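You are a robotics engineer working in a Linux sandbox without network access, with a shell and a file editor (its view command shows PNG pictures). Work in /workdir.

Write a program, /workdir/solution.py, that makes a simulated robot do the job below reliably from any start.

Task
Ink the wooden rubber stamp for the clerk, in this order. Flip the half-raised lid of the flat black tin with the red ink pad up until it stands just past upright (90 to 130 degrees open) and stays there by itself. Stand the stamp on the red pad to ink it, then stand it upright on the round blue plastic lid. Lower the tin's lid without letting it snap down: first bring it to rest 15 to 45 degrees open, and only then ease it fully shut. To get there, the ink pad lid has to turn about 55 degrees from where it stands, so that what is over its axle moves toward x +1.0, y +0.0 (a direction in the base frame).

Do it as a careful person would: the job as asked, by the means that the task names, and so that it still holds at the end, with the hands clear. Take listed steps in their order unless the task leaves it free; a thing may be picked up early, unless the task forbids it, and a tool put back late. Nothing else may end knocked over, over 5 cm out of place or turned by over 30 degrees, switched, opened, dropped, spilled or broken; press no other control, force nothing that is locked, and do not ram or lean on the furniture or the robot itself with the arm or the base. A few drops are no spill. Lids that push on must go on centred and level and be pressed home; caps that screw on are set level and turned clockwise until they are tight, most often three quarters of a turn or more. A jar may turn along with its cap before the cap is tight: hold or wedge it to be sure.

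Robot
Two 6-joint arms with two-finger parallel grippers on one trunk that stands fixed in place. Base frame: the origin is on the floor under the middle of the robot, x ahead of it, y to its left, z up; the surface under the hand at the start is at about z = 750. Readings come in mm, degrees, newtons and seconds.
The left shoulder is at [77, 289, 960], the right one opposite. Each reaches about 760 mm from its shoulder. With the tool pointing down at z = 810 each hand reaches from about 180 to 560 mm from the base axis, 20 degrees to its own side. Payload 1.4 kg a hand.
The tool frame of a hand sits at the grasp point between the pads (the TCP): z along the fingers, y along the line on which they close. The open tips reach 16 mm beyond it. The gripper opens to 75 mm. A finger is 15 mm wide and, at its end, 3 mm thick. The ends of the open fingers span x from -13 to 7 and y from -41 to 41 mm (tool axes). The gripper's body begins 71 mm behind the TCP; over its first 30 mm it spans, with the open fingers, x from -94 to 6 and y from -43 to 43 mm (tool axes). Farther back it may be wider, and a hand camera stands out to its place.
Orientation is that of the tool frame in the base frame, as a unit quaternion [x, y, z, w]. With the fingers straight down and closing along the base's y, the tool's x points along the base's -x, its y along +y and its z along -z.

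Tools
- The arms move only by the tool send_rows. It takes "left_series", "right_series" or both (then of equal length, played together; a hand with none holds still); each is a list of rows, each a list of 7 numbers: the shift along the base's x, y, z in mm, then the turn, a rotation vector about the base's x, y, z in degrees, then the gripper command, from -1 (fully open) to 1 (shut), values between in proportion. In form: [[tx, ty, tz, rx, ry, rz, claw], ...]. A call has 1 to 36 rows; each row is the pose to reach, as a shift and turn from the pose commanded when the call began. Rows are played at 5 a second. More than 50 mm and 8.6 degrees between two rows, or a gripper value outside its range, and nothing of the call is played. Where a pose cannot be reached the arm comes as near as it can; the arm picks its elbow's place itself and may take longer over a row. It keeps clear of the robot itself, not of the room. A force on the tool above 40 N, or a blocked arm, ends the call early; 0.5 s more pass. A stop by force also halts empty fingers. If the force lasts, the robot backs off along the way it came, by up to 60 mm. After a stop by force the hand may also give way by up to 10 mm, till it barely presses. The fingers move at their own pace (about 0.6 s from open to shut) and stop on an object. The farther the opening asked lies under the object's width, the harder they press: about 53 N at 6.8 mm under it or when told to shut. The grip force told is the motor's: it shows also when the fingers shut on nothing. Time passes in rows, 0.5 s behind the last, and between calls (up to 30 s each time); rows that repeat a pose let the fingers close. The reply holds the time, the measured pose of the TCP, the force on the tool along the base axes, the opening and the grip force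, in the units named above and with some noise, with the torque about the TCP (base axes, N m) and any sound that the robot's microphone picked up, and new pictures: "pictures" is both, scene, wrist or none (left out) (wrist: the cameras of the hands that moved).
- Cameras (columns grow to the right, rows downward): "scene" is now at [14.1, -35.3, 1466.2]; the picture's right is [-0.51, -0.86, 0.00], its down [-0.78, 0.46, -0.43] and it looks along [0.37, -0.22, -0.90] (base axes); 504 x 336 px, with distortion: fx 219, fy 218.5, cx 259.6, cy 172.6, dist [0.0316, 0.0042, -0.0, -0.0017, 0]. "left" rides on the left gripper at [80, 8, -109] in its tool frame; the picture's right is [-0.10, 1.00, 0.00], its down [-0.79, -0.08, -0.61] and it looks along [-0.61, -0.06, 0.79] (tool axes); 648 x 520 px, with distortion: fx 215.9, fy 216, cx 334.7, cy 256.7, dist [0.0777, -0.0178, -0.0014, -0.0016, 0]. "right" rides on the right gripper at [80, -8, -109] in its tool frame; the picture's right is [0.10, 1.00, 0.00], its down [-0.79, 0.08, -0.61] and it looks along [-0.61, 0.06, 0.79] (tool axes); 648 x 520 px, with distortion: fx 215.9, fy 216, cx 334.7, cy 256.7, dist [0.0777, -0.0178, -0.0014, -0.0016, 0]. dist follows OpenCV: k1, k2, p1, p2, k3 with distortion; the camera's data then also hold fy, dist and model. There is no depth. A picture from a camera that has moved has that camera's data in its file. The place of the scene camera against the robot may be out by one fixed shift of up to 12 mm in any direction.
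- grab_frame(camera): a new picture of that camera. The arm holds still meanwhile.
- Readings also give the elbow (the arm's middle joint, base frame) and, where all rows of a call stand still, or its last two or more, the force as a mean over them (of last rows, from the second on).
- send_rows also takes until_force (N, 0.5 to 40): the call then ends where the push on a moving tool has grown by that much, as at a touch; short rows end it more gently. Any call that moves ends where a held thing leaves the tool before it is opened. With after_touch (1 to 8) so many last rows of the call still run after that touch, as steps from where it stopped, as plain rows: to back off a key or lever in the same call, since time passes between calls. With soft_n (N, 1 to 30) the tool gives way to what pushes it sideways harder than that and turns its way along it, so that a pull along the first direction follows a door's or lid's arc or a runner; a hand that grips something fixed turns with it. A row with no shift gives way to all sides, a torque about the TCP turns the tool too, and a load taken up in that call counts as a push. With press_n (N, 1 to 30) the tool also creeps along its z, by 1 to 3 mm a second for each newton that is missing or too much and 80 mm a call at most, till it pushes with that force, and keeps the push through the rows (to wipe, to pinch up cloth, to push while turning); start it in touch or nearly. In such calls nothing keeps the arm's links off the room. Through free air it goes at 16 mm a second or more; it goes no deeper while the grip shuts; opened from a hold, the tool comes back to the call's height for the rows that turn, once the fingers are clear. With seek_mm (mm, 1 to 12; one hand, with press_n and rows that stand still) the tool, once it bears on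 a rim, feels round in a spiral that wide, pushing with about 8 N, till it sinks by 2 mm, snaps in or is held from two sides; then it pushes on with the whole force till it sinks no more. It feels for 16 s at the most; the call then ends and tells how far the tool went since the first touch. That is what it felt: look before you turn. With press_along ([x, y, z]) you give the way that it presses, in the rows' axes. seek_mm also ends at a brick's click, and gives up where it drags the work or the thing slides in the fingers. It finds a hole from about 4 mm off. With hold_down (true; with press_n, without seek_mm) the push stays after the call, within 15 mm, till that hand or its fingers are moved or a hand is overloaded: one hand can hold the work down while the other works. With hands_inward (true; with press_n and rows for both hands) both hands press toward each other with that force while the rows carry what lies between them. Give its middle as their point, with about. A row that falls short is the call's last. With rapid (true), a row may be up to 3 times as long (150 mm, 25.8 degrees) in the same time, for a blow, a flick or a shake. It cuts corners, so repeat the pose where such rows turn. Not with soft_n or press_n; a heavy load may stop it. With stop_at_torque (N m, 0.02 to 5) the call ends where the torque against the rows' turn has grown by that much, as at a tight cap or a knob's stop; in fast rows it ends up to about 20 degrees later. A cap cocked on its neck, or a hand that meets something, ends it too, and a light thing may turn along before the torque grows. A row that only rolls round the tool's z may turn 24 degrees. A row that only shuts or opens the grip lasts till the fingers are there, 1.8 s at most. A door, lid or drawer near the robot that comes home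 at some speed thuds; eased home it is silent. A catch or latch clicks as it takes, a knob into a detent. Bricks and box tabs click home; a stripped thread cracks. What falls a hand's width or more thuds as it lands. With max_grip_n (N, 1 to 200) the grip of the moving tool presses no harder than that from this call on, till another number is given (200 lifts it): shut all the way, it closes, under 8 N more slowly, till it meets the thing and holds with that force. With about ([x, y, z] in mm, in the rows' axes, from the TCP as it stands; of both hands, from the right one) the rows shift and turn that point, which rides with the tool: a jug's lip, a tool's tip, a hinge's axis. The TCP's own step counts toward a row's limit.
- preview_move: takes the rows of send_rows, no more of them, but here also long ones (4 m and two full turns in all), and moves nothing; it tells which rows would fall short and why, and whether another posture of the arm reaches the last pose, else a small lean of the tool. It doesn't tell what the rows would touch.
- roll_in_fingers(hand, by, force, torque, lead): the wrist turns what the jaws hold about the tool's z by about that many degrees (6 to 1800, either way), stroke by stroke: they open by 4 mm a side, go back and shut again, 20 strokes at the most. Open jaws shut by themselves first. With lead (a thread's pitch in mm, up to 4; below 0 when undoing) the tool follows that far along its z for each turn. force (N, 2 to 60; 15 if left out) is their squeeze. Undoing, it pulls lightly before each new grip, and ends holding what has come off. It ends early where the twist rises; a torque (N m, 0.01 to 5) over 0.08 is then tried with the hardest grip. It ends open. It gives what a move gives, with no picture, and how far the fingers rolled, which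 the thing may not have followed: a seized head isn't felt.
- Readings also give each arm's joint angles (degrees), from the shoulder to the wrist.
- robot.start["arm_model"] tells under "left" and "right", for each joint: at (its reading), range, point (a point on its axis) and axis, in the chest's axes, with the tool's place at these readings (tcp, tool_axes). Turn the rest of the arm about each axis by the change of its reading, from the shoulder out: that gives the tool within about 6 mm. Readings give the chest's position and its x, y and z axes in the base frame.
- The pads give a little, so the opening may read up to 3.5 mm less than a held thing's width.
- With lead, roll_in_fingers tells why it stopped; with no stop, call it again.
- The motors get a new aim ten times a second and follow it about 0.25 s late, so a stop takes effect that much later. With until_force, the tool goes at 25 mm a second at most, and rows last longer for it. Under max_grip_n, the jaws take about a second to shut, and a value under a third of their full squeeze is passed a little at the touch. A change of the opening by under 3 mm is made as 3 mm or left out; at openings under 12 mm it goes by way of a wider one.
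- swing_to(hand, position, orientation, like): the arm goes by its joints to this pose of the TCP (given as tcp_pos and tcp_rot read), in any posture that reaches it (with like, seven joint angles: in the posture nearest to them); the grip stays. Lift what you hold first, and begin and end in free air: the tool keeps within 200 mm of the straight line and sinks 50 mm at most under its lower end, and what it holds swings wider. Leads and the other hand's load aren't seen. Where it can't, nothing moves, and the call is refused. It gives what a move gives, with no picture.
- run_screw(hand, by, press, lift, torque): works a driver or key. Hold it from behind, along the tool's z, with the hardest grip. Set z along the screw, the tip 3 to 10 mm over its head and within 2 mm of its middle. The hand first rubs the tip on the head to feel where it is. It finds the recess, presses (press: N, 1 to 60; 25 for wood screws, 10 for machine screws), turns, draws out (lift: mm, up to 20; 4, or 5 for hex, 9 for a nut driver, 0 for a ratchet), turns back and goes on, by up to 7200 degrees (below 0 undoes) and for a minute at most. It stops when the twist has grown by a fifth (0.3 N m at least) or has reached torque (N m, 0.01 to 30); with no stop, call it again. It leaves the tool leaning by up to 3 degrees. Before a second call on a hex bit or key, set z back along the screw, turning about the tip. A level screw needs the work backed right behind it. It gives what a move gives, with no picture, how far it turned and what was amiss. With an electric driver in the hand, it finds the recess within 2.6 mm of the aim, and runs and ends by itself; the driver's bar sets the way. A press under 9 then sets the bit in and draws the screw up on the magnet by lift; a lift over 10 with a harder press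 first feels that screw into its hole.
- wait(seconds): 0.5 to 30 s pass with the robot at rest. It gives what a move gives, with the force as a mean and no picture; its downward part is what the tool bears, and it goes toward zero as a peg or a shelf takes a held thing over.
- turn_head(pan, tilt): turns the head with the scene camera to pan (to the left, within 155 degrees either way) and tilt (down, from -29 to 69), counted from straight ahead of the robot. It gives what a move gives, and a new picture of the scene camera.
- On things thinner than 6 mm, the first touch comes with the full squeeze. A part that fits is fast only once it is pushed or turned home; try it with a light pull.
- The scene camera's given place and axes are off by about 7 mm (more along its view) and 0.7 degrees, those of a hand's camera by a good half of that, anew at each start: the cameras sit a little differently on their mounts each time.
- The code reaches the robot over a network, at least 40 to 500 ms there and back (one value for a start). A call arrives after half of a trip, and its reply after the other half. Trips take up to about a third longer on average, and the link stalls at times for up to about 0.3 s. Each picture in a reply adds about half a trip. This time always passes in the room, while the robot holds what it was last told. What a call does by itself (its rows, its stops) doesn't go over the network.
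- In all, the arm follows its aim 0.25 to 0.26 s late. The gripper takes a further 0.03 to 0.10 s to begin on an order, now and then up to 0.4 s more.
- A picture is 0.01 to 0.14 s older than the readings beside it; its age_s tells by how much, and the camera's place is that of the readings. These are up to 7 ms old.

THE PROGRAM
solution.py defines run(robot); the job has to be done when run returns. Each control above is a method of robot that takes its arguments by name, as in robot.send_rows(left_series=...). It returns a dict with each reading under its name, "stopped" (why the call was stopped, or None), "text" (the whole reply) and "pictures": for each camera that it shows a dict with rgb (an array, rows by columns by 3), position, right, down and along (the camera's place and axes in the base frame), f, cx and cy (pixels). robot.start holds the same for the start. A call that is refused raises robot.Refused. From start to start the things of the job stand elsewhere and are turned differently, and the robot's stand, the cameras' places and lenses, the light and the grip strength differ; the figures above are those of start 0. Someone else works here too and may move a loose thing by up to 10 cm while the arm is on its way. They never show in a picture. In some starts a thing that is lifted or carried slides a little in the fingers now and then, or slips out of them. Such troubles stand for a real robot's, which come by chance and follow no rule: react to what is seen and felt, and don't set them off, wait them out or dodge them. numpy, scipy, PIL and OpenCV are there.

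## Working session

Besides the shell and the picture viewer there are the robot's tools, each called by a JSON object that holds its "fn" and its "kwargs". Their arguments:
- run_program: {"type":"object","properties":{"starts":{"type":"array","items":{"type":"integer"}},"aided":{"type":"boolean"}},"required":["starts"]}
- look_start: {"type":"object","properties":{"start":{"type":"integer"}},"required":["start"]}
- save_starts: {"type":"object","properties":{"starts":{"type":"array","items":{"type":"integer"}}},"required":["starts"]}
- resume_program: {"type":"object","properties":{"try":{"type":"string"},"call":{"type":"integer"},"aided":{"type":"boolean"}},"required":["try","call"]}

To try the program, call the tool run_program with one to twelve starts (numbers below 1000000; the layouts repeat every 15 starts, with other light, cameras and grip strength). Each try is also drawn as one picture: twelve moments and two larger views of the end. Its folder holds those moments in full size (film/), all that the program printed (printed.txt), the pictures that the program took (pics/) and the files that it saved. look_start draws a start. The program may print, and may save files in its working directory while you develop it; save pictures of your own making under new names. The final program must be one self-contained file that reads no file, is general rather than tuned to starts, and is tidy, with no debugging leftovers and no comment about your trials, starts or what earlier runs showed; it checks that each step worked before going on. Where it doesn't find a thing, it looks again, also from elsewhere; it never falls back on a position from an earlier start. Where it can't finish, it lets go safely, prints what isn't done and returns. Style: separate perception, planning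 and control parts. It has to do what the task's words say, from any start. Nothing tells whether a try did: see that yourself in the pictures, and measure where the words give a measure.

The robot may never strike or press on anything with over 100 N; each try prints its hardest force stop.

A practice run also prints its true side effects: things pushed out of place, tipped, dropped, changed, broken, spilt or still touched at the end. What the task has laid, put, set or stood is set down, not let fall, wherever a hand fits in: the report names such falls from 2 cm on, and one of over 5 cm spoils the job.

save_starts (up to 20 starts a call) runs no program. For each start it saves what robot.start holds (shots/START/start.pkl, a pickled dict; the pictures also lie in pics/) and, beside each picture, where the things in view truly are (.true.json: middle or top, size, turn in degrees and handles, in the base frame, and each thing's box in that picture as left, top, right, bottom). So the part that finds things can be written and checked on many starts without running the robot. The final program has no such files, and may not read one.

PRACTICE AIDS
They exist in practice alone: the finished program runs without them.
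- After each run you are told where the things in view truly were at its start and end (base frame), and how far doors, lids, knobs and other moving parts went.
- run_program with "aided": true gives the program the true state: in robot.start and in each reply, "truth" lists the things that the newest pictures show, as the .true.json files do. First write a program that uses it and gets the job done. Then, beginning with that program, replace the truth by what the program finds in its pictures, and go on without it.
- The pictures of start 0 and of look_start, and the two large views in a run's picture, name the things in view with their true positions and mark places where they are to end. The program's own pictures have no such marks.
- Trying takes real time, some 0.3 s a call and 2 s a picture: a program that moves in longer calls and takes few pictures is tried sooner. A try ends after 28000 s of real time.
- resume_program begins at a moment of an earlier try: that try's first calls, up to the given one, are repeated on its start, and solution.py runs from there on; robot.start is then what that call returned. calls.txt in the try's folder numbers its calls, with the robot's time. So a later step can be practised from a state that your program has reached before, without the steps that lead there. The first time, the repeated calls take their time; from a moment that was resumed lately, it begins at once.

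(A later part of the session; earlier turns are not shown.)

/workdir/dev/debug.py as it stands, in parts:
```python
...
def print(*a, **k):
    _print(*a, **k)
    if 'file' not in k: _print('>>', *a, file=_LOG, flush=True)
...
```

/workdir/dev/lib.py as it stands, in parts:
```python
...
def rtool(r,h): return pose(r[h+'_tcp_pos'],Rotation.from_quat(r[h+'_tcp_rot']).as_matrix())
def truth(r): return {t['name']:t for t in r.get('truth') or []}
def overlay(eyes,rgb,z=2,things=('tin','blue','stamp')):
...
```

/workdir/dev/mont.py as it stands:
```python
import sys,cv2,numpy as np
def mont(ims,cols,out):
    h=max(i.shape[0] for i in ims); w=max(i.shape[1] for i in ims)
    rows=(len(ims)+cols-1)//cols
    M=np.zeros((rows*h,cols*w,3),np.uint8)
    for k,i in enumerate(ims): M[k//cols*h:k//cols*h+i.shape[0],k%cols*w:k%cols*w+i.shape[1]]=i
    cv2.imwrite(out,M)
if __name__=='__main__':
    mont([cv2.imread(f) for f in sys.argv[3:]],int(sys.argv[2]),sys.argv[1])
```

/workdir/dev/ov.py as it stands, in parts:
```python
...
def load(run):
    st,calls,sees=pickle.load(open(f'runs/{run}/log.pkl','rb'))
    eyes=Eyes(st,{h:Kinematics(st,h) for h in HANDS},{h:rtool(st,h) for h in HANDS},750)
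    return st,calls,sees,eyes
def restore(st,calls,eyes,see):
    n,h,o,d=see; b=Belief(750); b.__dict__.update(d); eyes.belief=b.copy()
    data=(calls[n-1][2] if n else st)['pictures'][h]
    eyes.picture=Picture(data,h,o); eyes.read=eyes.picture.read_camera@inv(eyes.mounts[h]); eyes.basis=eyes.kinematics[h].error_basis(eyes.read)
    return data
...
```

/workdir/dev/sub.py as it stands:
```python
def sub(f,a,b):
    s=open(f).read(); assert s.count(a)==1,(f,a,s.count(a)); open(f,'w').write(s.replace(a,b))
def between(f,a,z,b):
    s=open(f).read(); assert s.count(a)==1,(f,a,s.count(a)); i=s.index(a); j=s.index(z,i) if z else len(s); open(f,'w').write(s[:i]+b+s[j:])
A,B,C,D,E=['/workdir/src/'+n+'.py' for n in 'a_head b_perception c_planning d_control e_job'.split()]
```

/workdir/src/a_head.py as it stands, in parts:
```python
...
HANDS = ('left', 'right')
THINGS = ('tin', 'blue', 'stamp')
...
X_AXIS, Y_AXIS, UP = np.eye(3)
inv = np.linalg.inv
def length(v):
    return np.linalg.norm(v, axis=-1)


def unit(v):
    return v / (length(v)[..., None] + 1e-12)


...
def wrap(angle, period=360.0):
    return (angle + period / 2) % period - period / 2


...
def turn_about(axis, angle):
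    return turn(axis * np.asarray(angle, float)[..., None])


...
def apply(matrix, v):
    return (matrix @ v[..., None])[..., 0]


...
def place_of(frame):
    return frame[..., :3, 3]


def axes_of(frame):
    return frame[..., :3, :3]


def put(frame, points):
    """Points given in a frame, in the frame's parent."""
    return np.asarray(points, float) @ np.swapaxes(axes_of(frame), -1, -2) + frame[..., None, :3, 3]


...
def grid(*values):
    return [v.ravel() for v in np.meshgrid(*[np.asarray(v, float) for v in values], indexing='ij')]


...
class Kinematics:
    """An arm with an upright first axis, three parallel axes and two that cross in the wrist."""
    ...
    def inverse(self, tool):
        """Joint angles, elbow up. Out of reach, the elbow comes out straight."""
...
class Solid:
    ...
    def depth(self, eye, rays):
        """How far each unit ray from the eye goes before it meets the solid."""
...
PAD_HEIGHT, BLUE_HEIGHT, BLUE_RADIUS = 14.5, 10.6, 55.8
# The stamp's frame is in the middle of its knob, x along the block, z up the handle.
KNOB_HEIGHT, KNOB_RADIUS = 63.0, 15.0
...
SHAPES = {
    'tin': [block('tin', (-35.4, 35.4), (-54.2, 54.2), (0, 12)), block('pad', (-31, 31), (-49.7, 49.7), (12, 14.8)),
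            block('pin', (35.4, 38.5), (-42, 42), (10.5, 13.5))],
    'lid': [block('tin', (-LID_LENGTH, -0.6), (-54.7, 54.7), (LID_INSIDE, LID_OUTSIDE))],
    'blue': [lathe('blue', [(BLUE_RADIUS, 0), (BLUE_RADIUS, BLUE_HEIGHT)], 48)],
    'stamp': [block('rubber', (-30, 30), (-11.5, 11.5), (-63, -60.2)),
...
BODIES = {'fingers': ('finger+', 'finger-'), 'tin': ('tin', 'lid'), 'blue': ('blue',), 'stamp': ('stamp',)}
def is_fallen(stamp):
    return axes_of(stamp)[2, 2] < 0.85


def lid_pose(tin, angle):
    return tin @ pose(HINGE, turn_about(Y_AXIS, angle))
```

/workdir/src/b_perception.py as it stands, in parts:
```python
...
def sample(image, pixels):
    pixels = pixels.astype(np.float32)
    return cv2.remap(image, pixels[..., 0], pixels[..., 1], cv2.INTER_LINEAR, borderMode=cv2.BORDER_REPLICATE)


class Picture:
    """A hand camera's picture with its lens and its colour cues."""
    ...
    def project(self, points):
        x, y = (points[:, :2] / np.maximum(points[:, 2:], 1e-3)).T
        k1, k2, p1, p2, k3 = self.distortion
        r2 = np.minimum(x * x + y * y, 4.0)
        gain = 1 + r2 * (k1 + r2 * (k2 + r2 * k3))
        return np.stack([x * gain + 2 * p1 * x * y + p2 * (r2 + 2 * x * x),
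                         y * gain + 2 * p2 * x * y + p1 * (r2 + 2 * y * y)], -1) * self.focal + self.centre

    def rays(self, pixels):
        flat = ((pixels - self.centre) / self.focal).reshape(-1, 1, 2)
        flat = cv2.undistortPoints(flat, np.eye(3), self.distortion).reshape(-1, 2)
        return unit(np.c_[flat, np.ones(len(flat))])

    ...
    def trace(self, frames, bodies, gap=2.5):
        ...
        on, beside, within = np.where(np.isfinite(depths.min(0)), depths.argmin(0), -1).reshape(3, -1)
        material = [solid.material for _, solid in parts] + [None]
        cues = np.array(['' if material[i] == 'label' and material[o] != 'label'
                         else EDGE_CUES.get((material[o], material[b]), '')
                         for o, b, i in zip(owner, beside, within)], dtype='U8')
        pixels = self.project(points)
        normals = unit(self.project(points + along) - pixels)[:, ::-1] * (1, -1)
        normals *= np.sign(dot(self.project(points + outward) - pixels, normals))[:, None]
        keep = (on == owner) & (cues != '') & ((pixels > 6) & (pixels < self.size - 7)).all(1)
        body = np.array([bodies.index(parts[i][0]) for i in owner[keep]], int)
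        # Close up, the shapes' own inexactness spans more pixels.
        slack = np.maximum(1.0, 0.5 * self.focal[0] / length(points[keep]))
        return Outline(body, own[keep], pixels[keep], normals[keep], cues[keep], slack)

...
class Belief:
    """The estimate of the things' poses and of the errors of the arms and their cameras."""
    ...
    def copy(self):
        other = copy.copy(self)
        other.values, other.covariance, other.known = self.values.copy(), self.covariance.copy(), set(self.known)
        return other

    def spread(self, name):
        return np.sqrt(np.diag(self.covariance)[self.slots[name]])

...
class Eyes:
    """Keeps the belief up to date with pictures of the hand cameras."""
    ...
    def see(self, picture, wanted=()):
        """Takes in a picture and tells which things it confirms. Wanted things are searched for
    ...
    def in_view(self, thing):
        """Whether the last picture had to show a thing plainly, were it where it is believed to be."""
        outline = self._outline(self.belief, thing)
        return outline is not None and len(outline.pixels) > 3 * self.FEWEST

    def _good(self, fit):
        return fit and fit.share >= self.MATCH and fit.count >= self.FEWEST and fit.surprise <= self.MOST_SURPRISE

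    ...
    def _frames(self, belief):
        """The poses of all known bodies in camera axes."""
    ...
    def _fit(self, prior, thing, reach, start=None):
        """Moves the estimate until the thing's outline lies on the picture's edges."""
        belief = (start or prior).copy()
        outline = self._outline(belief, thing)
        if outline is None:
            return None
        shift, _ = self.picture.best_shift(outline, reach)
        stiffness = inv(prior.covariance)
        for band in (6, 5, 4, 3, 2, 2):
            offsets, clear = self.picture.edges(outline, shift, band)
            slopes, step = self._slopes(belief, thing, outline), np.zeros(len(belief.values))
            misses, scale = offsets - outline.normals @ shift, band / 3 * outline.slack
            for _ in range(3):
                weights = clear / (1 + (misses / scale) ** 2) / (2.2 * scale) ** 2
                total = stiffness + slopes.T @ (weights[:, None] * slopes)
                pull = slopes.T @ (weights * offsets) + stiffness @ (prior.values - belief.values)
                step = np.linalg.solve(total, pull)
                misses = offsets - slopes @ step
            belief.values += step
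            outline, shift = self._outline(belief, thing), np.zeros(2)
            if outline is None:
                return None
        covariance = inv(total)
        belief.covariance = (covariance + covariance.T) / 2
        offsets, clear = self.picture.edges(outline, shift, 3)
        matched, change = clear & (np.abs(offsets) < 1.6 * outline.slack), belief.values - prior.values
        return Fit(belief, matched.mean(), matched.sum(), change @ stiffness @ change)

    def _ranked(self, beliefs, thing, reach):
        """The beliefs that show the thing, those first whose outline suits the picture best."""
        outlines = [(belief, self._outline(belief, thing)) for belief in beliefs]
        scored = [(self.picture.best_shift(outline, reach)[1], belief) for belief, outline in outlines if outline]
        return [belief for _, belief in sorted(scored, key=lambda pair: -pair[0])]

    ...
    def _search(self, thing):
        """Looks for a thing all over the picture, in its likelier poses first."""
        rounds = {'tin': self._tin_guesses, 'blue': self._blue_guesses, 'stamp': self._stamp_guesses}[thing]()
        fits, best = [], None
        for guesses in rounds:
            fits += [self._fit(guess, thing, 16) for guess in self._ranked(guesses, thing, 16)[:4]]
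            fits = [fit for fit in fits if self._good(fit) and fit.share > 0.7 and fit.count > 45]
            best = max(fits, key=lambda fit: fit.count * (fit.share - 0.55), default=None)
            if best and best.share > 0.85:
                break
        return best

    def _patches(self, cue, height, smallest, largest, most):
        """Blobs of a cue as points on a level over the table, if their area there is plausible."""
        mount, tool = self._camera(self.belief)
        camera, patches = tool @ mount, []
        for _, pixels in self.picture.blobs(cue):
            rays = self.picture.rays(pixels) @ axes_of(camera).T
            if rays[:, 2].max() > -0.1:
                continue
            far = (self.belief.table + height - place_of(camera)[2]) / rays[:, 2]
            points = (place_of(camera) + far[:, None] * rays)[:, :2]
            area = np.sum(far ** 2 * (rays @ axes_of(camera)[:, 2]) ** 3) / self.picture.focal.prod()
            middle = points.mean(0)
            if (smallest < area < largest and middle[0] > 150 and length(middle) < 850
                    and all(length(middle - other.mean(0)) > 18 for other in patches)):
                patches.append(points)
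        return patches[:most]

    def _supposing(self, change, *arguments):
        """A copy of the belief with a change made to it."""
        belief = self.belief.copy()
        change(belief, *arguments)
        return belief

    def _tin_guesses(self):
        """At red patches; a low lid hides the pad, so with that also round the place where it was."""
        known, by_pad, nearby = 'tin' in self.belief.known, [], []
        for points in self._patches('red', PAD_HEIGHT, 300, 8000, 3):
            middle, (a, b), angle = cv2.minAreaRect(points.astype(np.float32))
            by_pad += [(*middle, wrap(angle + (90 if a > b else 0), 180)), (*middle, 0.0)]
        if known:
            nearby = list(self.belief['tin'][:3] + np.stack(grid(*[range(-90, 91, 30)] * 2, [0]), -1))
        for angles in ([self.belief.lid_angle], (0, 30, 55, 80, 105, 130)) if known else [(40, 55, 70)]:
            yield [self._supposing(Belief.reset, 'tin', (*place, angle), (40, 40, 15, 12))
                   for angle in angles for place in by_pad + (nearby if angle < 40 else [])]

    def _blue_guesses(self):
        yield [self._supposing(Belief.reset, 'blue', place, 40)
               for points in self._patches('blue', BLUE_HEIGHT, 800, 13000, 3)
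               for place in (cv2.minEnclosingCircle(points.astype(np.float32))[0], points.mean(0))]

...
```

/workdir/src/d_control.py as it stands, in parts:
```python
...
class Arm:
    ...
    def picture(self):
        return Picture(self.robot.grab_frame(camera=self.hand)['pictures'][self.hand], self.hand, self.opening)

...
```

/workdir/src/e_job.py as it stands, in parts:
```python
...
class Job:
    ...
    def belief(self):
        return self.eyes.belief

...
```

```bash
cd /workdir && ls runs/023_start1008 runs/023_start1008/pics; cat runs/023_start1008/calls.txt | cut -c1-150; cat runs/023_start1008/pics/$(ls runs/023_start1008/pics | grep json | tail -1); cat dev/lib.py dev/ov.py; ls dev
```

```text
runs/023_start1008:
calls.txt
film
film.png
pics
printed.txt
solution.py

runs/023_start1008/pics:
000_left.json
000_left.png
000_right.json
000_right.png
000_scene.json
000_scene.png
004_right.json
004_right.png
008_left.json
008_left.png
011_left.json
011_left.png
014_left.json
014_left.png
016_left.json
016_left.png
019_left.json
019_left.png
021_left.json
021_left.png
023_left.json
023_left.png
026_left.json
026_left.png
028_left.json
028_left.png
030_left.json
030_left.png
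1 3.8 s send_rows
2 6.7 s send_rows
3 6.8 s grab_frame
4 11.5 s send_rows
5 14.9 s send_rows
6 15.1 s grab_frame
7 16.7 s send_rows
8 19.7 s send_rows
9 19.8 s grab_frame
10 22.3 s send_rows
11 22.4 s grab_frame
12 26.4 s send_rows
13 26.5 s grab_frame
14 28.4 s send_rows
15 28.5 s grab_frame
16 30.4 s send_rows
17 30.5 s grab_frame
18 32.4 s send_rows
19 32.5 s grab_frame
20 34.4 s send_rows
21 34.5 s grab_frame
22 36.4 s send_rows
23 36.5 s grab_frame
24 38.4 s send_rows
25 38.5 s grab_frame
26 42.4 s send_rows
27 44.1 s send_rows
{"position": [250.2, 108.9, 908.0], "right": [0.0769, 0.9938, 0.0799], "down": [0.1231, -0.089, 0.9884], "along": [0.9894, -0.0661, -0.1292], "f": 215.9, "cx": 334.7, "cy": 256.7, "fy": 216.0, "dist": [0.0777, -0.0178, -0.0014, -0.0016, 0], "model": "radial", "age_s": 0.032}import sys,pickle,time,glob,numpy as np,cv2
np.set_printoptions(precision=1,suppress=True,linewidth=170)
for f in sorted(glob.glob('/workdir/src/*.py')): exec(compile(open(f).read(),f,'exec'))
sys.path.insert(0,'/workdir/dev')
from mont import mont
def rtool(r,h): return pose(r[h+'_tcp_pos'],Rotation.from_quat(r[h+'_tcp_rot']).as_matrix())
def truth(r): return {t['name']:t for t in r.get('truth') or []}
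def overlay(eyes,rgb,z=2,things=('tin','blue','stamp')):
    im=cv2.resize((255*(rgb[:,:,::-1]/255.)**0.75).astype(np.uint8),None,fx=z,fy=z,interpolation=cv2.INTER_CUBIC)
    for th in things:
        o=eyes._outline(eyes.belief,th)
        if o is None: continue
        off,cl=eyes.picture.edges(o,np.zeros(2),3); g=cl&(np.abs(off)<1.6*o.slack)
        for p,k in zip(o.pixels,g): cv2.circle(im,tuple(((p+0.5)*z*16-8).astype(int)),14,(0,255,0) if k else (0,0,255),-1,cv2.LINE_AA,4)
    return im
exec(open('/workdir/dev/lib.py').read())
def load(run):
    st,calls,sees=pickle.load(open(f'runs/{run}/log.pkl','rb'))
    eyes=Eyes(st,{h:Kinematics(st,h) for h in HANDS},{h:rtool(st,h) for h in HANDS},750)
    return st,calls,sees,eyes
def restore(st,calls,eyes,see):
    n,h,o,d=see; b=Belief(750); b.__dict__.update(d); eyes.belief=b.copy()
    data=(calls[n-1][2] if n else st)['pictures'][h]
    eyes.picture=Picture(data,h,o); eyes.read=eyes.picture.read_camera@inv(eyes.mounts[h]); eyes.basis=eyes.kinematics[h].error_basis(eyes.read)
    return data
if __name__=='__main__':
    ims=[]; z=int(sys.argv[1]); thing=sys.argv[2]; W=int(sys.argv[3])
    for a in sys.argv[4:]:
        run,ns=a.split(':'); st,calls,sees,eyes=load(run)
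        for n in map(int,ns.split(',')):
            see=[s for s in sees if s[0]==n][-1]; data=restore(st,calls,eyes,see)
            im=overlay(eyes,data['rgb'],z)
            if thing!='all':
                o=eyes._outline(eyes.belief,thing); c=((o.pixels.min(0)+o.pixels.max(0))/2*z).astype(int) if o else np.array([324*z,260*z])
                x=np.clip(c[0]-W//2,0,im.shape[1]-W); y=np.clip(c[1]-W//2,0,im.shape[0]-W); im=im[y:y+W,x:x+W]
            im=im.copy(); cv2.putText(im,f'{run}:{n}',(4,16),0,0.5,(0,255,255),1); ims.append(im)
    mont(ims,min(len(ims),max(1,1950//ims[0].shape[1])),'view/m.png')
base0.py
debug.py
e1.py
e1v.py
e1w.py
e2.py
e2v.py
e3.py
err.py
err2.py
exp.py
final_candidate_1.py
fing.pkl
fing.py
fing2.py
fing3.py
fk.py
held.py
lag.py
lib.py
mont.py
moves.py
ov.py
poses.pkl
rolls.py
sab.py
sab2.py
shape.py
shape2.py
sub.py
summ.py
t1.py
t2.py
t3.py
t4.py
t5.py
t6.py
t7.py
tr.sh
vis0.py
x1.py
x2.py
x3.tmpl
yel.py
```

```bash
cd /workdir && cat > /tmp/m.py <<'EOF'
import sys,cv2; sys.path.insert(0,'/workdir/dev')
from mont import mont
ims=[]
for n in ['011','014','016','019','021','023']:
    im=cv2.imread(f'runs/023_start1008/pics/{n}_left.png'); cv2.putText(im,n,(4,16),0,0.6,(0,255,255),1); ims.append(im)
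mont(ims,3,'view/m.png')
EOF
python /tmp/m.py
```

```text
(no output)
```

View /workdir/view/m.png

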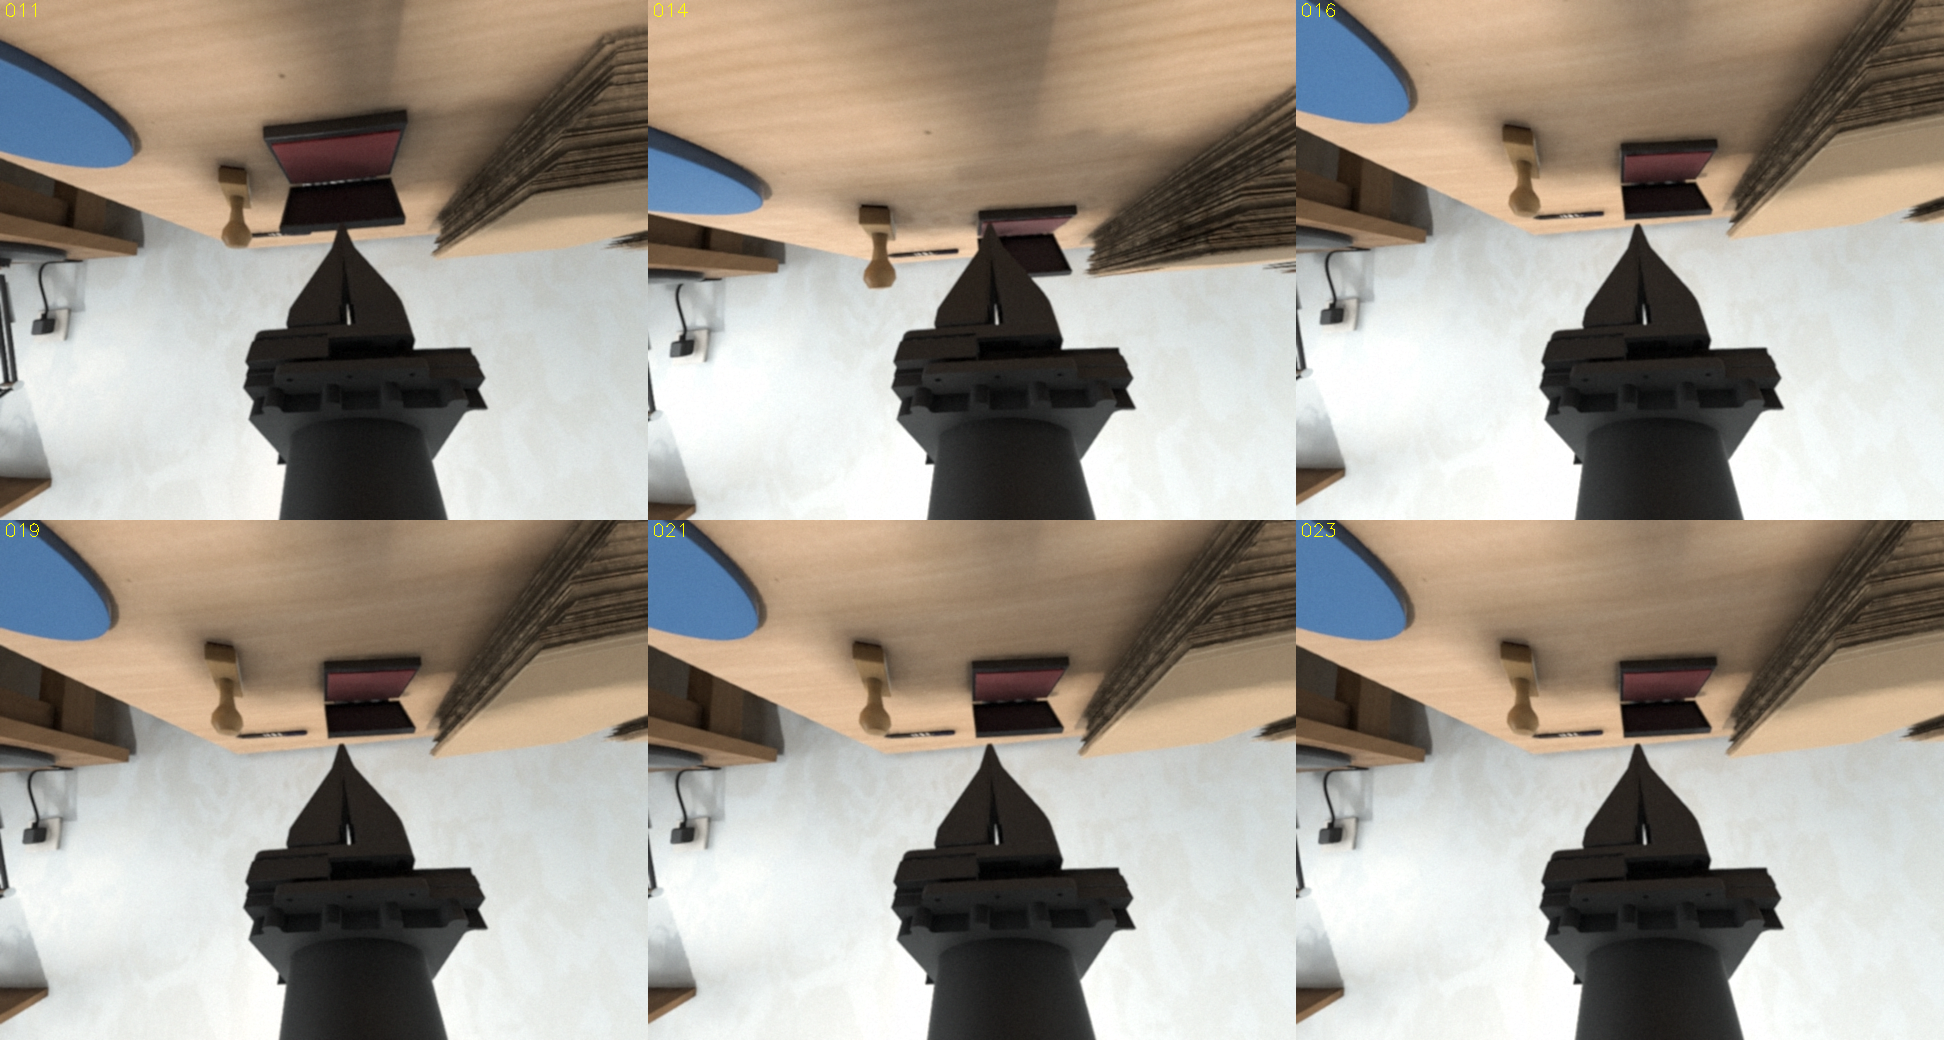

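{"fn": "save_starts", "kwargs": {"starts": [1008]}}

```text
shots/1008: start.pkl, pics/000_scene.true.json, pics/000_right.true.json, pics/000_left.true.json
```

```bash
cd /workdir && cat > dev/rp.py <<'EOF'
exec(open('/workdir/dev/lib.py').read())
import json
from PIL import Image
st=pickle.load(open('shots/1008/start.pkl','rb'))
def pic(n,h):
    d=json.load(open(f'runs/023_start1008/pics/{n}_{h}.json')); d['rgb']=np.array(Image.open(f'runs/023_start1008/pics/{n}_{h}.png').convert('RGB')); return d
eyes=Eyes(st,{h:Kinematics(st,h) for h in HANDS},{h:rtool(st,h) for h in HANDS},750)
_f=Eyes._fit
def f(s,prior,thing,reach,start=None):
    o=_f(s,prior,thing,reach,start)
    if thing=='tin': print('    ',(start or prior)['tin'],'->',o and (o.belief['tin'],round(o.share,2),o.count,round(o.surprise)))
    return o
Eyes._fit=f
ims=[]
for n,h,o,w in [('000','left',75,THINGS),('000','right',75,()),('004','right',75,['stamp']),('008','left',75,['tin']),('011','left',0,['tin']),('014','left',0,['tin']),('016','left',0,THINGS),('019','left',0,THINGS)]:
    d=pic(n,h); print(n,eyes.see(Picture(d,h,o),w),eyes.belief['tin'])
    if n>='014': ims.append(overlay(eyes,d['rgb'],4)[400:1200,1100:1900])
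mont(ims,3,'view/m.png')
EOF
python dev/rp.py
```

```text
     [412.8 101.9  -3.1  55. ] -> (array([437.4, 101.7,  -4.2,  52.6]), np.float64(0.95), np.int64(197), 5)
     [412.8 101.9   0.   55. ] -> (array([437.7, 101.9,  -4.1,  52.6]), np.float64(0.95), np.int64(197), 5)
     [412.8 101.9   0.   40. ] -> (array([437.9, 102. ,  -4.1,  52.6]), np.float64(0.95), np.int64(197), 7)
     [412.8 101.9  -3.1  40. ] -> (array([437.1, 101.8,  -4.2,  52.5]), np.float64(0.95), np.int64(197), 6)
000 {'stamp', 'tin', 'blue'} [431.   98.3  -3.1  54.4]
     [431.   98.3  -3.1  58.5] -> (array([428.6,  96. ,  -2.9,  55.5]), np.float64(0.96), np.int64(198), 3)
000 {'tin', 'blue'} [427.3  95.4  -2.4  54.9]
     [427.3  95.4  -2.4  54.9] -> (array([427.1,  95.8,  -2.4,  55.4]), np.float64(0.74), np.int64(170), 1)
004 {'stamp', 'tin', 'blue'} [425.6  96.7  -1.9  55.8]
     [425.6  96.7  -1.9  53.8] -> (array([423.5,  96.8,  -1.3,  55.3]), np.float64(0.95), np.int64(210), 24)
008 {'stamp', 'tin', 'blue'} [423.3  97.2  -1.   55.3]
     [423.3  97.2  -1.   53.3] -> (array([423.5,  97.3,  -0.9,  54.8]), np.float64(0.97), np.int64(313), 4)
011 {'stamp', 'tin', 'blue'} [423.4  97.3  -0.7  54.9]
     [423.4  97.3  -0.7  56.9] -> (array([423.5,  97.1,  -0.7,  58.4]), np.float64(0.04), np.int64(12), 2)
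     [427.2  -2.8  56.9  54.9] -> (array([456.9,  -8.2,  62.7,  53.4]), np.float64(0.07), np.int64(12), 1)
     [427.2  -2.8   0.   54.9] -> (array([441.3,  10.4, -10.6,  54.9]), np.float64(0.04), np.int64(12), 1)
     [513.1 127.7  -0.6  30. ] -> (array([518.7, 135.1,  -8. ,  53.4]), np.float64(0.74), np.int64(125), 6)
     [513.1 127.7  -0.6   0. ] -> (array([518.9, 135.2,  -8.5, -10.2]), np.float64(0.85), np.int64(116), 3)
     [513.1 157.7  -0.6   0. ] -> (array([518.9, 135.8,  -8.3, -10. ]), np.float64(0.84), np.int64(114), 3)
     [483.1 127.7  -0.6   0. ] -> (array([518.4, 135.3,  -8.4,  -9. ]), np.float64(0.84), np.int64(115), 3)
014 {'stamp', 'tin', 'blue'} [518.9 135.2  -8.5 -10.2]
     [518.9 135.2  -8.5   0. ] -> (array([517.3, 135.8,  -8.2,  -9.4]), np.float64(0.92), np.int64(145), 3)
016 {'stamp', 'tin', 'blue'} [517.2 136.1  -8.2  -9.3]
     [517.2 136.1  -8.2   0. ] -> (array([516.3, 136.1,  -8. ,  -9.8]), np.float64(0.93), np.int64(146), 1)
019 {'stamp', 'tin', 'blue'} [516.3 136.3  -7.9  -9.7]
```

```bash
cd /workdir && nproc && free -g | head -2 && cat > dev/t8.py <<'EOF'
import os; os.environ['OMP_NUM_THREADS']=os.environ['OPENBLAS_NUM_THREADS']='1'
__name__='x'; exec(open('/workdir/dev/ov.py').read()); __name__='__main__'
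cv2.setNumThreads(1)
from multiprocessing import Pool
thing,mode,every=sys.argv[1],sys.argv[2],int(sys.argv[3])
def case(run,k,see,st,calls,eyes):
    n,h,o,d=see; data=restore(st,calls,eyes,see); b=eyes.belief; good=b.copy()
    T=truth(calls[n-1][2] if n else st)
    if thing not in b.known or b.spread('tin')[0]>8: return
    if 'ink pad' not in T or length(np.array(T['ink pad']['centre'][:2])-b['tin'][:2])>12: return
    if 'ink pad lid' not in T or abs(T['ink pad lid']['now']-b.lid_angle)>10: return
    if thing=='stamp' and (b.holder or 'rubber stamp' not in T or is_fallen(b.stamp) or length(np.array(T['rubber stamp']['centre'][:2])-place_of(b.stamp)[:2])>12): return
    if thing=='blue' and ('tub lid' not in T or length(np.array(T['tub lid']['centre'][:2])-b['blue'])>12): return
    vis=eyes.in_view(thing)
    rng=np.random.default_rng(n*977+sum(map(ord,run))); dd=(apply(turn_about(UP,rng.uniform(0,360)),X_AXIS)*rng.uniform(40,100))[:2]
    if mode=='move':
        b.values[b.slots[thing][:2]]+=dd
        if thing=='tin': b.values[b.slots['tin'][2]]+=rng.uniform(-12,12)
    if mode=='angle':
        a=b.lid_angle
        while abs(b.lid_angle-a)<20: b.values[b.slots['tin'][3]]=rng.choice([0,30,55,105])
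    eyes.posture[h]=eyes.kinematics[h].inverse(eyes.read)
    t0=time.process_time(); seen=eyes.see(eyes.picture,[thing]); dt=time.process_time()-t0; b=eyes.belief
    if thing not in seen: return (run,n,'miss' if vis else 'hidden',dt,None)
    e=length(place_of(getattr(b,thing))-place_of(getattr(good,thing)))
    bad=e>15 or (thing=='tin' and (abs(b.lid_angle-T['ink pad lid']['now'])>12 or abs(wrap(b['tin'][2]-good['tin'][2]))>10)) or (thing=='stamp' and is_fallen(b.stamp))
    return (run,n,'WRONG' if bad else 'ok',dt,(round(e),b['tin'] if thing=='tin' else place_of(getattr(b,thing)),T['ink pad lid']['now']))
def one(run):
    st,calls,sees,eyes=load(run)
    return [r for k,see in enumerate(sees) if (k+len(sees))%every==0 for r in [case(run,k,see,st,calls,eyes)] if r]
runs=[f.split('/')[1] for f in sorted(glob.glob('runs/*/log.pkl')) if f>'runs/015']
with Pool() as p: res=sum(p.map(one,runs,1),[])
import collections
print(thing,mode,dict(collections.Counter(r[2] for r in res)),'time mean/max',round(np.mean([r[3] for r in res]),2),round(max(r[3] for r in res),1))
for r in [r for r in res if r[2]=='WRONG'][:25]: print(r[0],r[1],r[4])
pickle.dump(res,open(f'/tmp/t8_{thing}_{mode}.pkl','wb'))
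EOF
time timeout 570 python dev/t8.py tin move 5
```

```text
2
               total        used        free      shared  buff/cache   available
Mem:               3           0           3           0           0           3
tin move {'ok': 211, 'hidden': 24, 'WRONG': 17, 'miss': 26} time mean/max 0.71 1.7
015_start13 53 (84, array([552.4, 161.7,   6.9,  -4. ]), 104.4)
016_start20 24 (6, array([514.4, 154.2,  -3.9,   4.8]), 105.3)
016_start20 59 (7, array([514.4, 156.5,  -3.5,   5.2]), 105.3)
017_start1 87 (0, array([419.6, 148.6,   0.1,  27.3]), 104.1)
018_start27 22 (1, array([471.1,  52.6,   0.2,  37.8]), 106.3)
019_start35 19 (6, array([510.7, 151.4,  -0.6,   5. ]), 104.5)
020_start36 34 (1, array([470. , 103. ,  -0.4,  44.3]), 103.9)
020_start39 18 (6, array([476.5, 152.8,  -0.4,   2.6]), 105.3)
020_start40 33 (3, array([426.3,  96.5,  -0.1,  27.6]), 107.1)
020_start41 0 (2, array([520. ,  53.3,  -1.1, 130. ]), 54.9)
020_start43 60 (81, array([550.2, 158. ,  10.5,  -2.8]), 104.5)
021_start37 30 (5, array([475.2,  51.7,  -0.6,  12. ]), 105.6)
021_start37 99 (10, array([482.8,  52.3,  -0.4, -33.4]), 105.7)
021_start38 19 (1, array([422.1,  98.4,  -0.4,  39.2]), 107.2)
021_start39 124 (1, array([474.1, 158. ,   5.9,   7.9]), 107.0)
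021_start42 0 (1, array([471. ,  50.3,   0.7,  -8.1]), 54.9)
021_start42 90 (7, array([467.5,  60.2,   0.1,  14.6]), 105.8)
real	1m43.672s
user	3m20.829s
sys	0m1.458s
```

```bash
cd /workdir && python dev/ov.py 2 tin 480 015_start13:53 016_start20:24 017_start1:87 018_start27:22 020_start36:34 020_start41:0 021_start37:30,99 021_start42:0,90 021_start39:124 020_start43:60
```

```text
(no output)
```

View /workdir/view/m.png

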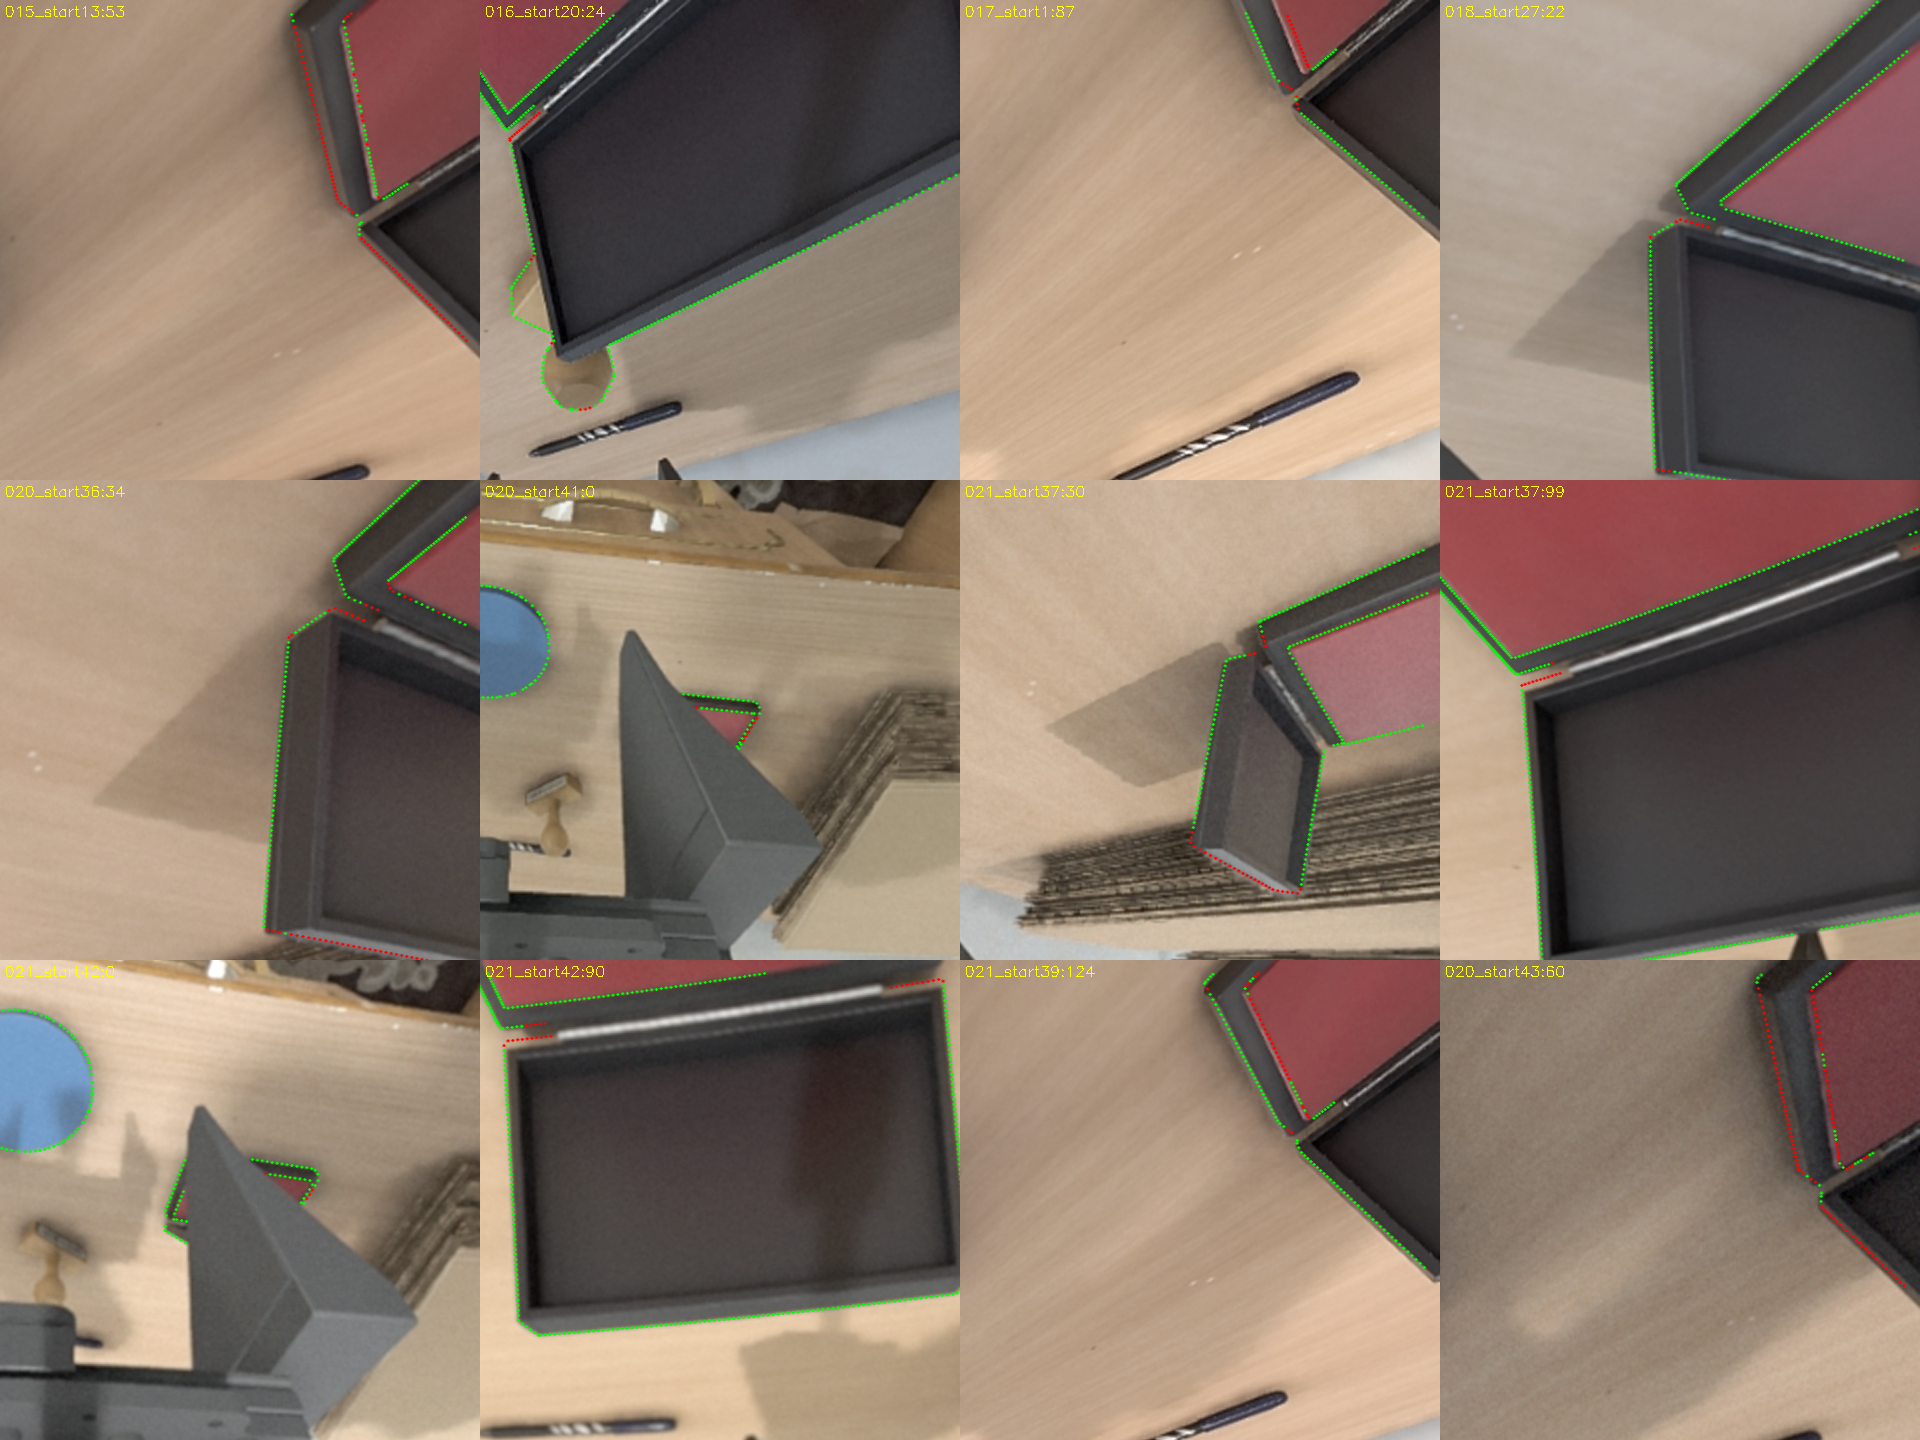

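```bash
cd /workdir && cat > dev/t9.py <<'EOF'
import os; os.environ['OMP_NUM_THREADS']=os.environ['OPENBLAS_NUM_THREADS']='1'
__name__='x'; exec(open('/workdir/dev/ov.py').read()); __name__='__main__'
cv2.setNumThreads(1)
from multiprocessing import Pool
PAD=np.stack(grid(np.linspace(-26,26,7),np.linspace(-44,44,11),[14]),-1)
def spots(eyes,b):
    fr=eyes._frames(b); P=eyes.picture; pts=put(fr['tin'],PAD); px=P.project(pts); rays=unit(pts)
    parts=[(body,s) for body in fr for s in SHAPES[body]]
    d=np.array([s.depth(place_of(inv(fr[body])),rays@axes_of(fr[body])) for body,s in parts])
    mat=np.array([s.material for _,s in parts])[d.argmin(0)]
    ok=((px>3)&(px<P.size-4)).all(1)&(pts[:,2]>15)
    v=sample(P.cues['red'],px[None])[0]
    return v[ok&(mat=='pad')],v[ok&(mat=='tin')]
def one(run):
    st,calls,sees,eyes=load(run); out=[]
    for see in sees:
        n,h,o,d=see; restore(st,calls,eyes,see); b=eyes.belief; T=truth(calls[n-1][2] if n else st)
        if 'tin' not in b.known or b.spread('tin')[0]>8: continue
        if 'ink pad' not in T or length(np.array(T['ink pad']['centre'][:2])-b['tin'][:2])>12: continue
        if 'ink pad lid' not in T or abs(T['ink pad lid']['now']-b.lid_angle)>10: continue
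        p,t=spots(eyes,b); out.append((run,n,b.lid_angle,len(p),np.median(p) if len(p) else np.nan,len(t),np.median(t) if len(t) else np.nan))
    return out
runs=[f.split('/')[1] for f in sorted(glob.glob('runs/*/log.pkl')) if f>'runs/015']
with Pool() as p: res=sum(p.map(one,runs,1),[])
np.set_printoptions(precision=2)
P=[r for r in res if r[3]>=8]; Tn=[r for r in res if r[5]>=8]
q=[0,0.5,2,10,50,90,98,99.5,100]
print(len(P),'pad',np.percentile([r[4] for r in P],q)); print(len(Tn),'tin',np.percentile([r[6] for r in Tn],q))
for r in sorted(P,key=lambda r:r[4])[:10]: print(r[0],r[1],np.array(r[2:]))
for r in sorted(Tn,key=lambda r:-r[6])[:10]: print(r[0],r[1],np.array(r[2:]))
EOF
time python dev/t9.py
```

```text
1048 pad [-0.12  0.23  0.35  0.48  0.82  0.98  1.05  1.12  1.13]
286 tin [-0.13 -0.12 -0.1  -0.06  0.    0.08  0.15  0.19  0.19]
016_start16 88 [-9.98 11.   -0.12 23.   -0.12]
022_start46 126 [-9.93  8.   -0.1  21.   -0.1 ]
019_start35 96 [-9.85  9.   -0.08 14.   -0.09]
018_start27 68 [106.91  67.     0.17   0.      nan]
017_start20 64 [104.22  77.     0.21   0.      nan]
018_start29 70 [104.02  77.     0.23   0.      nan]
018_start7 92 [102.13  32.     0.25   0.      nan]
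018_start27 74 [106.18  77.     0.26   0.      nan]
017_start20 68 [104.23  77.     0.27   0.      nan]
017_start0 44 [105.16  37.     0.27   0.      nan]
020_start38 0 [54.93 68.    0.89  9.    0.19]
021_start38 0 [54.93 68.    0.89  9.    0.19]
015_start13 75 [34.75 44.    0.96 33.    0.18]
018_start25 3 [55.56 14.    0.79 16.    0.17]
015_start12 3 [55.22 64.    0.79 13.    0.17]
022_start47 5 [54.99 66.    0.66 11.    0.15]
016_start18 3 [55.15 59.    0.87 18.    0.15]
015_start13 72 [34.89 44.    0.99 33.    0.15]
020_start36 3 [55.25 49.    0.79 28.    0.14]
020_start39 81 [32.55 55.    0.86 22.    0.13]
real	0m10.049s
user	0m17.149s
sys	0m1.718s
```

```bash
cd /workdir && cat > /tmp/fix.py <<'EOF'
exec(open('dev/sub.py').read())
sub(A, "# The stamp's frame is in the middle", "PAD_SPOTS = np.stack(grid(np.linspace(-26, 26, 7), np.linspace(-44, 44, 11), [PAD_HEIGHT]), -1)\n# The stamp's frame is in the middle")
sub(B, """    def rays(self, pixels):""", """    def holds(self, pixels):
        return ((pixels > 6) & (pixels < self.size - 7)).all(1)

    def rays(self, pixels):""")
sub(B, "((pixels > 6) & (pixels < self.size - 7)).all(1)\n        body", "self.holds(pixels)\n        body")
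sub(B, """        covariance = inv(total)
""", """        if thing == 'tin' and self._covers_red(belief):
            return None
        covariance = inv(total)
""")
sub(B, """    def _ranked(self, beliefs""", '''    def _covers_red(self, belief):
        """Whether the belief has the lid in front of the pad where the picture shows red."""
        tin = self._frames(belief)['tin']
        spots, lid = put(tin, PAD_SPOTS), lid_pose(tin, max(belief.lid_angle, 0))
        pixels = self.picture.project(spots)
        covered = np.isfinite(SHAPES['lid'][0].depth(place_of(inv(lid)), unit(spots) @ axes_of(lid)))
        red = sample(self.picture.cues['red'], pixels[None])[0][covered & self.picture.holds(pixels)] > 0.3
        return red.sum() > 2 + 0.3 * len(red)

    def _ranked(self, beliefs''')
between(B, "        fits, best = [], None\n", "    def _patches", """        best, merit = None, 0
        for guesses in rounds:
            for fit in (self._fit(guess, thing, 16) for guess in self._ranked(guesses, thing, 16)[:4]):
                if self._good(fit) and fit.share > 0.7 and fit.count > 45 and fit.count * (fit.share - 0.55) > merit:
                    best, merit = fit, fit.count * (fit.share - 0.55)
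            if best and best.share > 0.85:
                break
            merit *= 1.5
        return best

""")
between(B, "    def _tin_guesses(self):", "    def _blue_guesses", '''    def _tin_guesses(self):
        """At red patches and round the place where it was; with the lid as it was, else at any angle."""
        known, by_pad, nearby = 'tin' in self.belief.known, [], []
        for points in self._patches('red', PAD_HEIGHT, 300, 8000, 3):
            middle, (a, b), angle = cv2.minAreaRect(points.astype(np.float32))
            by_pad += [(*middle, wrap(angle + (90 if a > b else 0), 180)), (*middle, 0.0)]
        if known:
            nearby = list(self.belief['tin'][:3] + np.stack(grid(*[range(-90, 91, 30)] * 2, [0]), -1))
        for angles in ([self.belief.lid_angle], (0, 30, 55, 80, 105, 130)) if known else [(40, 55, 70)]:
            yield [self._supposing(Belief.reset, 'tin', (*place, angle), (40, 40, 15, 12))
                   for angle in angles for place in by_pad + (nearby if len(angles) == 1 or angle < 40 else [])]

''')
EOF
python /tmp/fix.py && python dev/rp.py | tail -12 | cut -c1-150; time timeout 500 python dev/t8.py tin move 5
```

```text
     [513.1 157.7  -0.6  54.9] -> (array([518. , 136.1,  -8.1,  55.3]), np.float64(0.78), np.int64(131), 3)
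     [483.1 127.7  -0.6  54.9] -> (array([517.6, 135.7,  -8.2,  55.3]), np.float64(0.77), np.int64(129), 4)
     [513.1  97.7  -0.6  54.9] -> (array([518.1, 135.2,  -8.3,  55.3]), np.float64(0.77), np.int64(130), 4)
     [513.1 127.7  -0.6  30. ] -> (array([518.7, 135.1,  -8. ,  53.4]), np.float64(0.74), np.int64(125), 6)
     [513.1 127.7  -0.6   0. ] -> None
     [513.1 157.7  -0.6   0. ] -> None
     [483.1 127.7  -0.6   0. ] -> None
014 {'tin', 'blue', 'stamp'} [518.  136.1  -8.1  55.3]
     [518.  136.1  -8.1  57.4] -> (array([516.8, 136.4,  -7.8,  54.4]), np.float64(0.99), np.int64(221), 2)
016 {'tin', 'blue', 'stamp'} [516.6 136.7  -7.9  54.4]
     [516.6 136.7  -7.9  52.4] -> (array([516.1, 136.5,  -7.8,  54.1]), np.float64(0.99), np.int64(222), 1)
019 {'tin', 'blue', 'stamp'} [516.  136.8  -7.7  54.2]
tin move {'ok': 240, 'hidden': 23, 'WRONG': 5, 'miss': 10} time mean/max 0.97 2.0
015_start13 53 (84, array([552.4, 161.7,   6.9,  -4. ]), 104.4)
020_start41 0 (2, array([520. ,  53.3,  -1.1, 130. ]), 54.9)
020_start43 60 (81, array([550.2, 158. ,  10.5,  -2.8]), 104.5)
022_start44 37 (9, array([513.3, 146.3,  12.2, 106. ]), 105.4)
022_start47 40 (57, array([443.8, 203.2,  23.8, 108.9]), 106.7)
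real	2m22.147s
user	4m34.186s
sys	0m1.334s
```

```bash
cd /workdir && python - <<'EOF'
s=open('dev/t8.py').read()
s=s.replace("def case(","""LAST=[None]
_s=Eyes._search
def _srch(self,th):
    f=_s(self,th); LAST[0]=None
    if f:
        fr=self._frames(f.belief); c=np.concatenate([put(fr[b],s.corners) for b in BODIES[th] for s in SHAPES[b]])
        LAST[0]=(round(f.share,2),int(f.count),round((self.picture.holds(self.picture.project(c))&(c[:,2]>15)).mean(),2))
    return f
Eyes._search=_srch
def case(""")
s=s.replace("t0=time.process_time(); seen","LAST[0]=None; t0=time.process_time(); seen").replace("T['ink pad lid']['now']))\ndef one","T['ink pad lid']['now'],LAST[0]))\ndef one")
open('dev/t8.py','w').write(s)
EOF
time timeout 575 python dev/t8.py tin move 2
```

```text
tin move {'ok': 584, 'hidden': 55, 'miss': 41, 'WRONG': 7} time mean/max 0.85 2.0
015_start13 53 (84, array([552.4, 161.7,   6.9,  -4. ]), 104.4, (np.float64(0.74), 62, np.float64(0.34)))
016_start20 56 (15, array([518.3, 165.7,  -1.5, 105.6]), 105.3, (np.float64(0.81), 119, np.float64(0.09)))
016_start23 18 (79, array([500.8,  93. ,  -0.9,  -8.9]), 105.2, (np.float64(0.96), 73, np.float64(0.31)))
016_start23 25 (84, array([505.1, 104.7,   1.6,  20.3]), 105.2, (np.float64(0.84), 51, np.float64(0.25)))
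017_start20 75 (267, array([ 521.4, -118.7,   -2.4,    2.1]), 105.2, (np.float64(0.73), 52, np.float64(1.0)))
018_start29 31 (24, array([533.4, 170.6,  -9.7, 104.2]), 104.8, (np.float64(0.85), 70, np.float64(0.16)))
020_start41 0 (2, array([520. ,  53.3,  -1.1, 130. ]), 54.9, (np.float64(0.88), 46, np.float64(1.0)))
real	5m10.505s
user	9m51.170s
sys	0m1.360s
```

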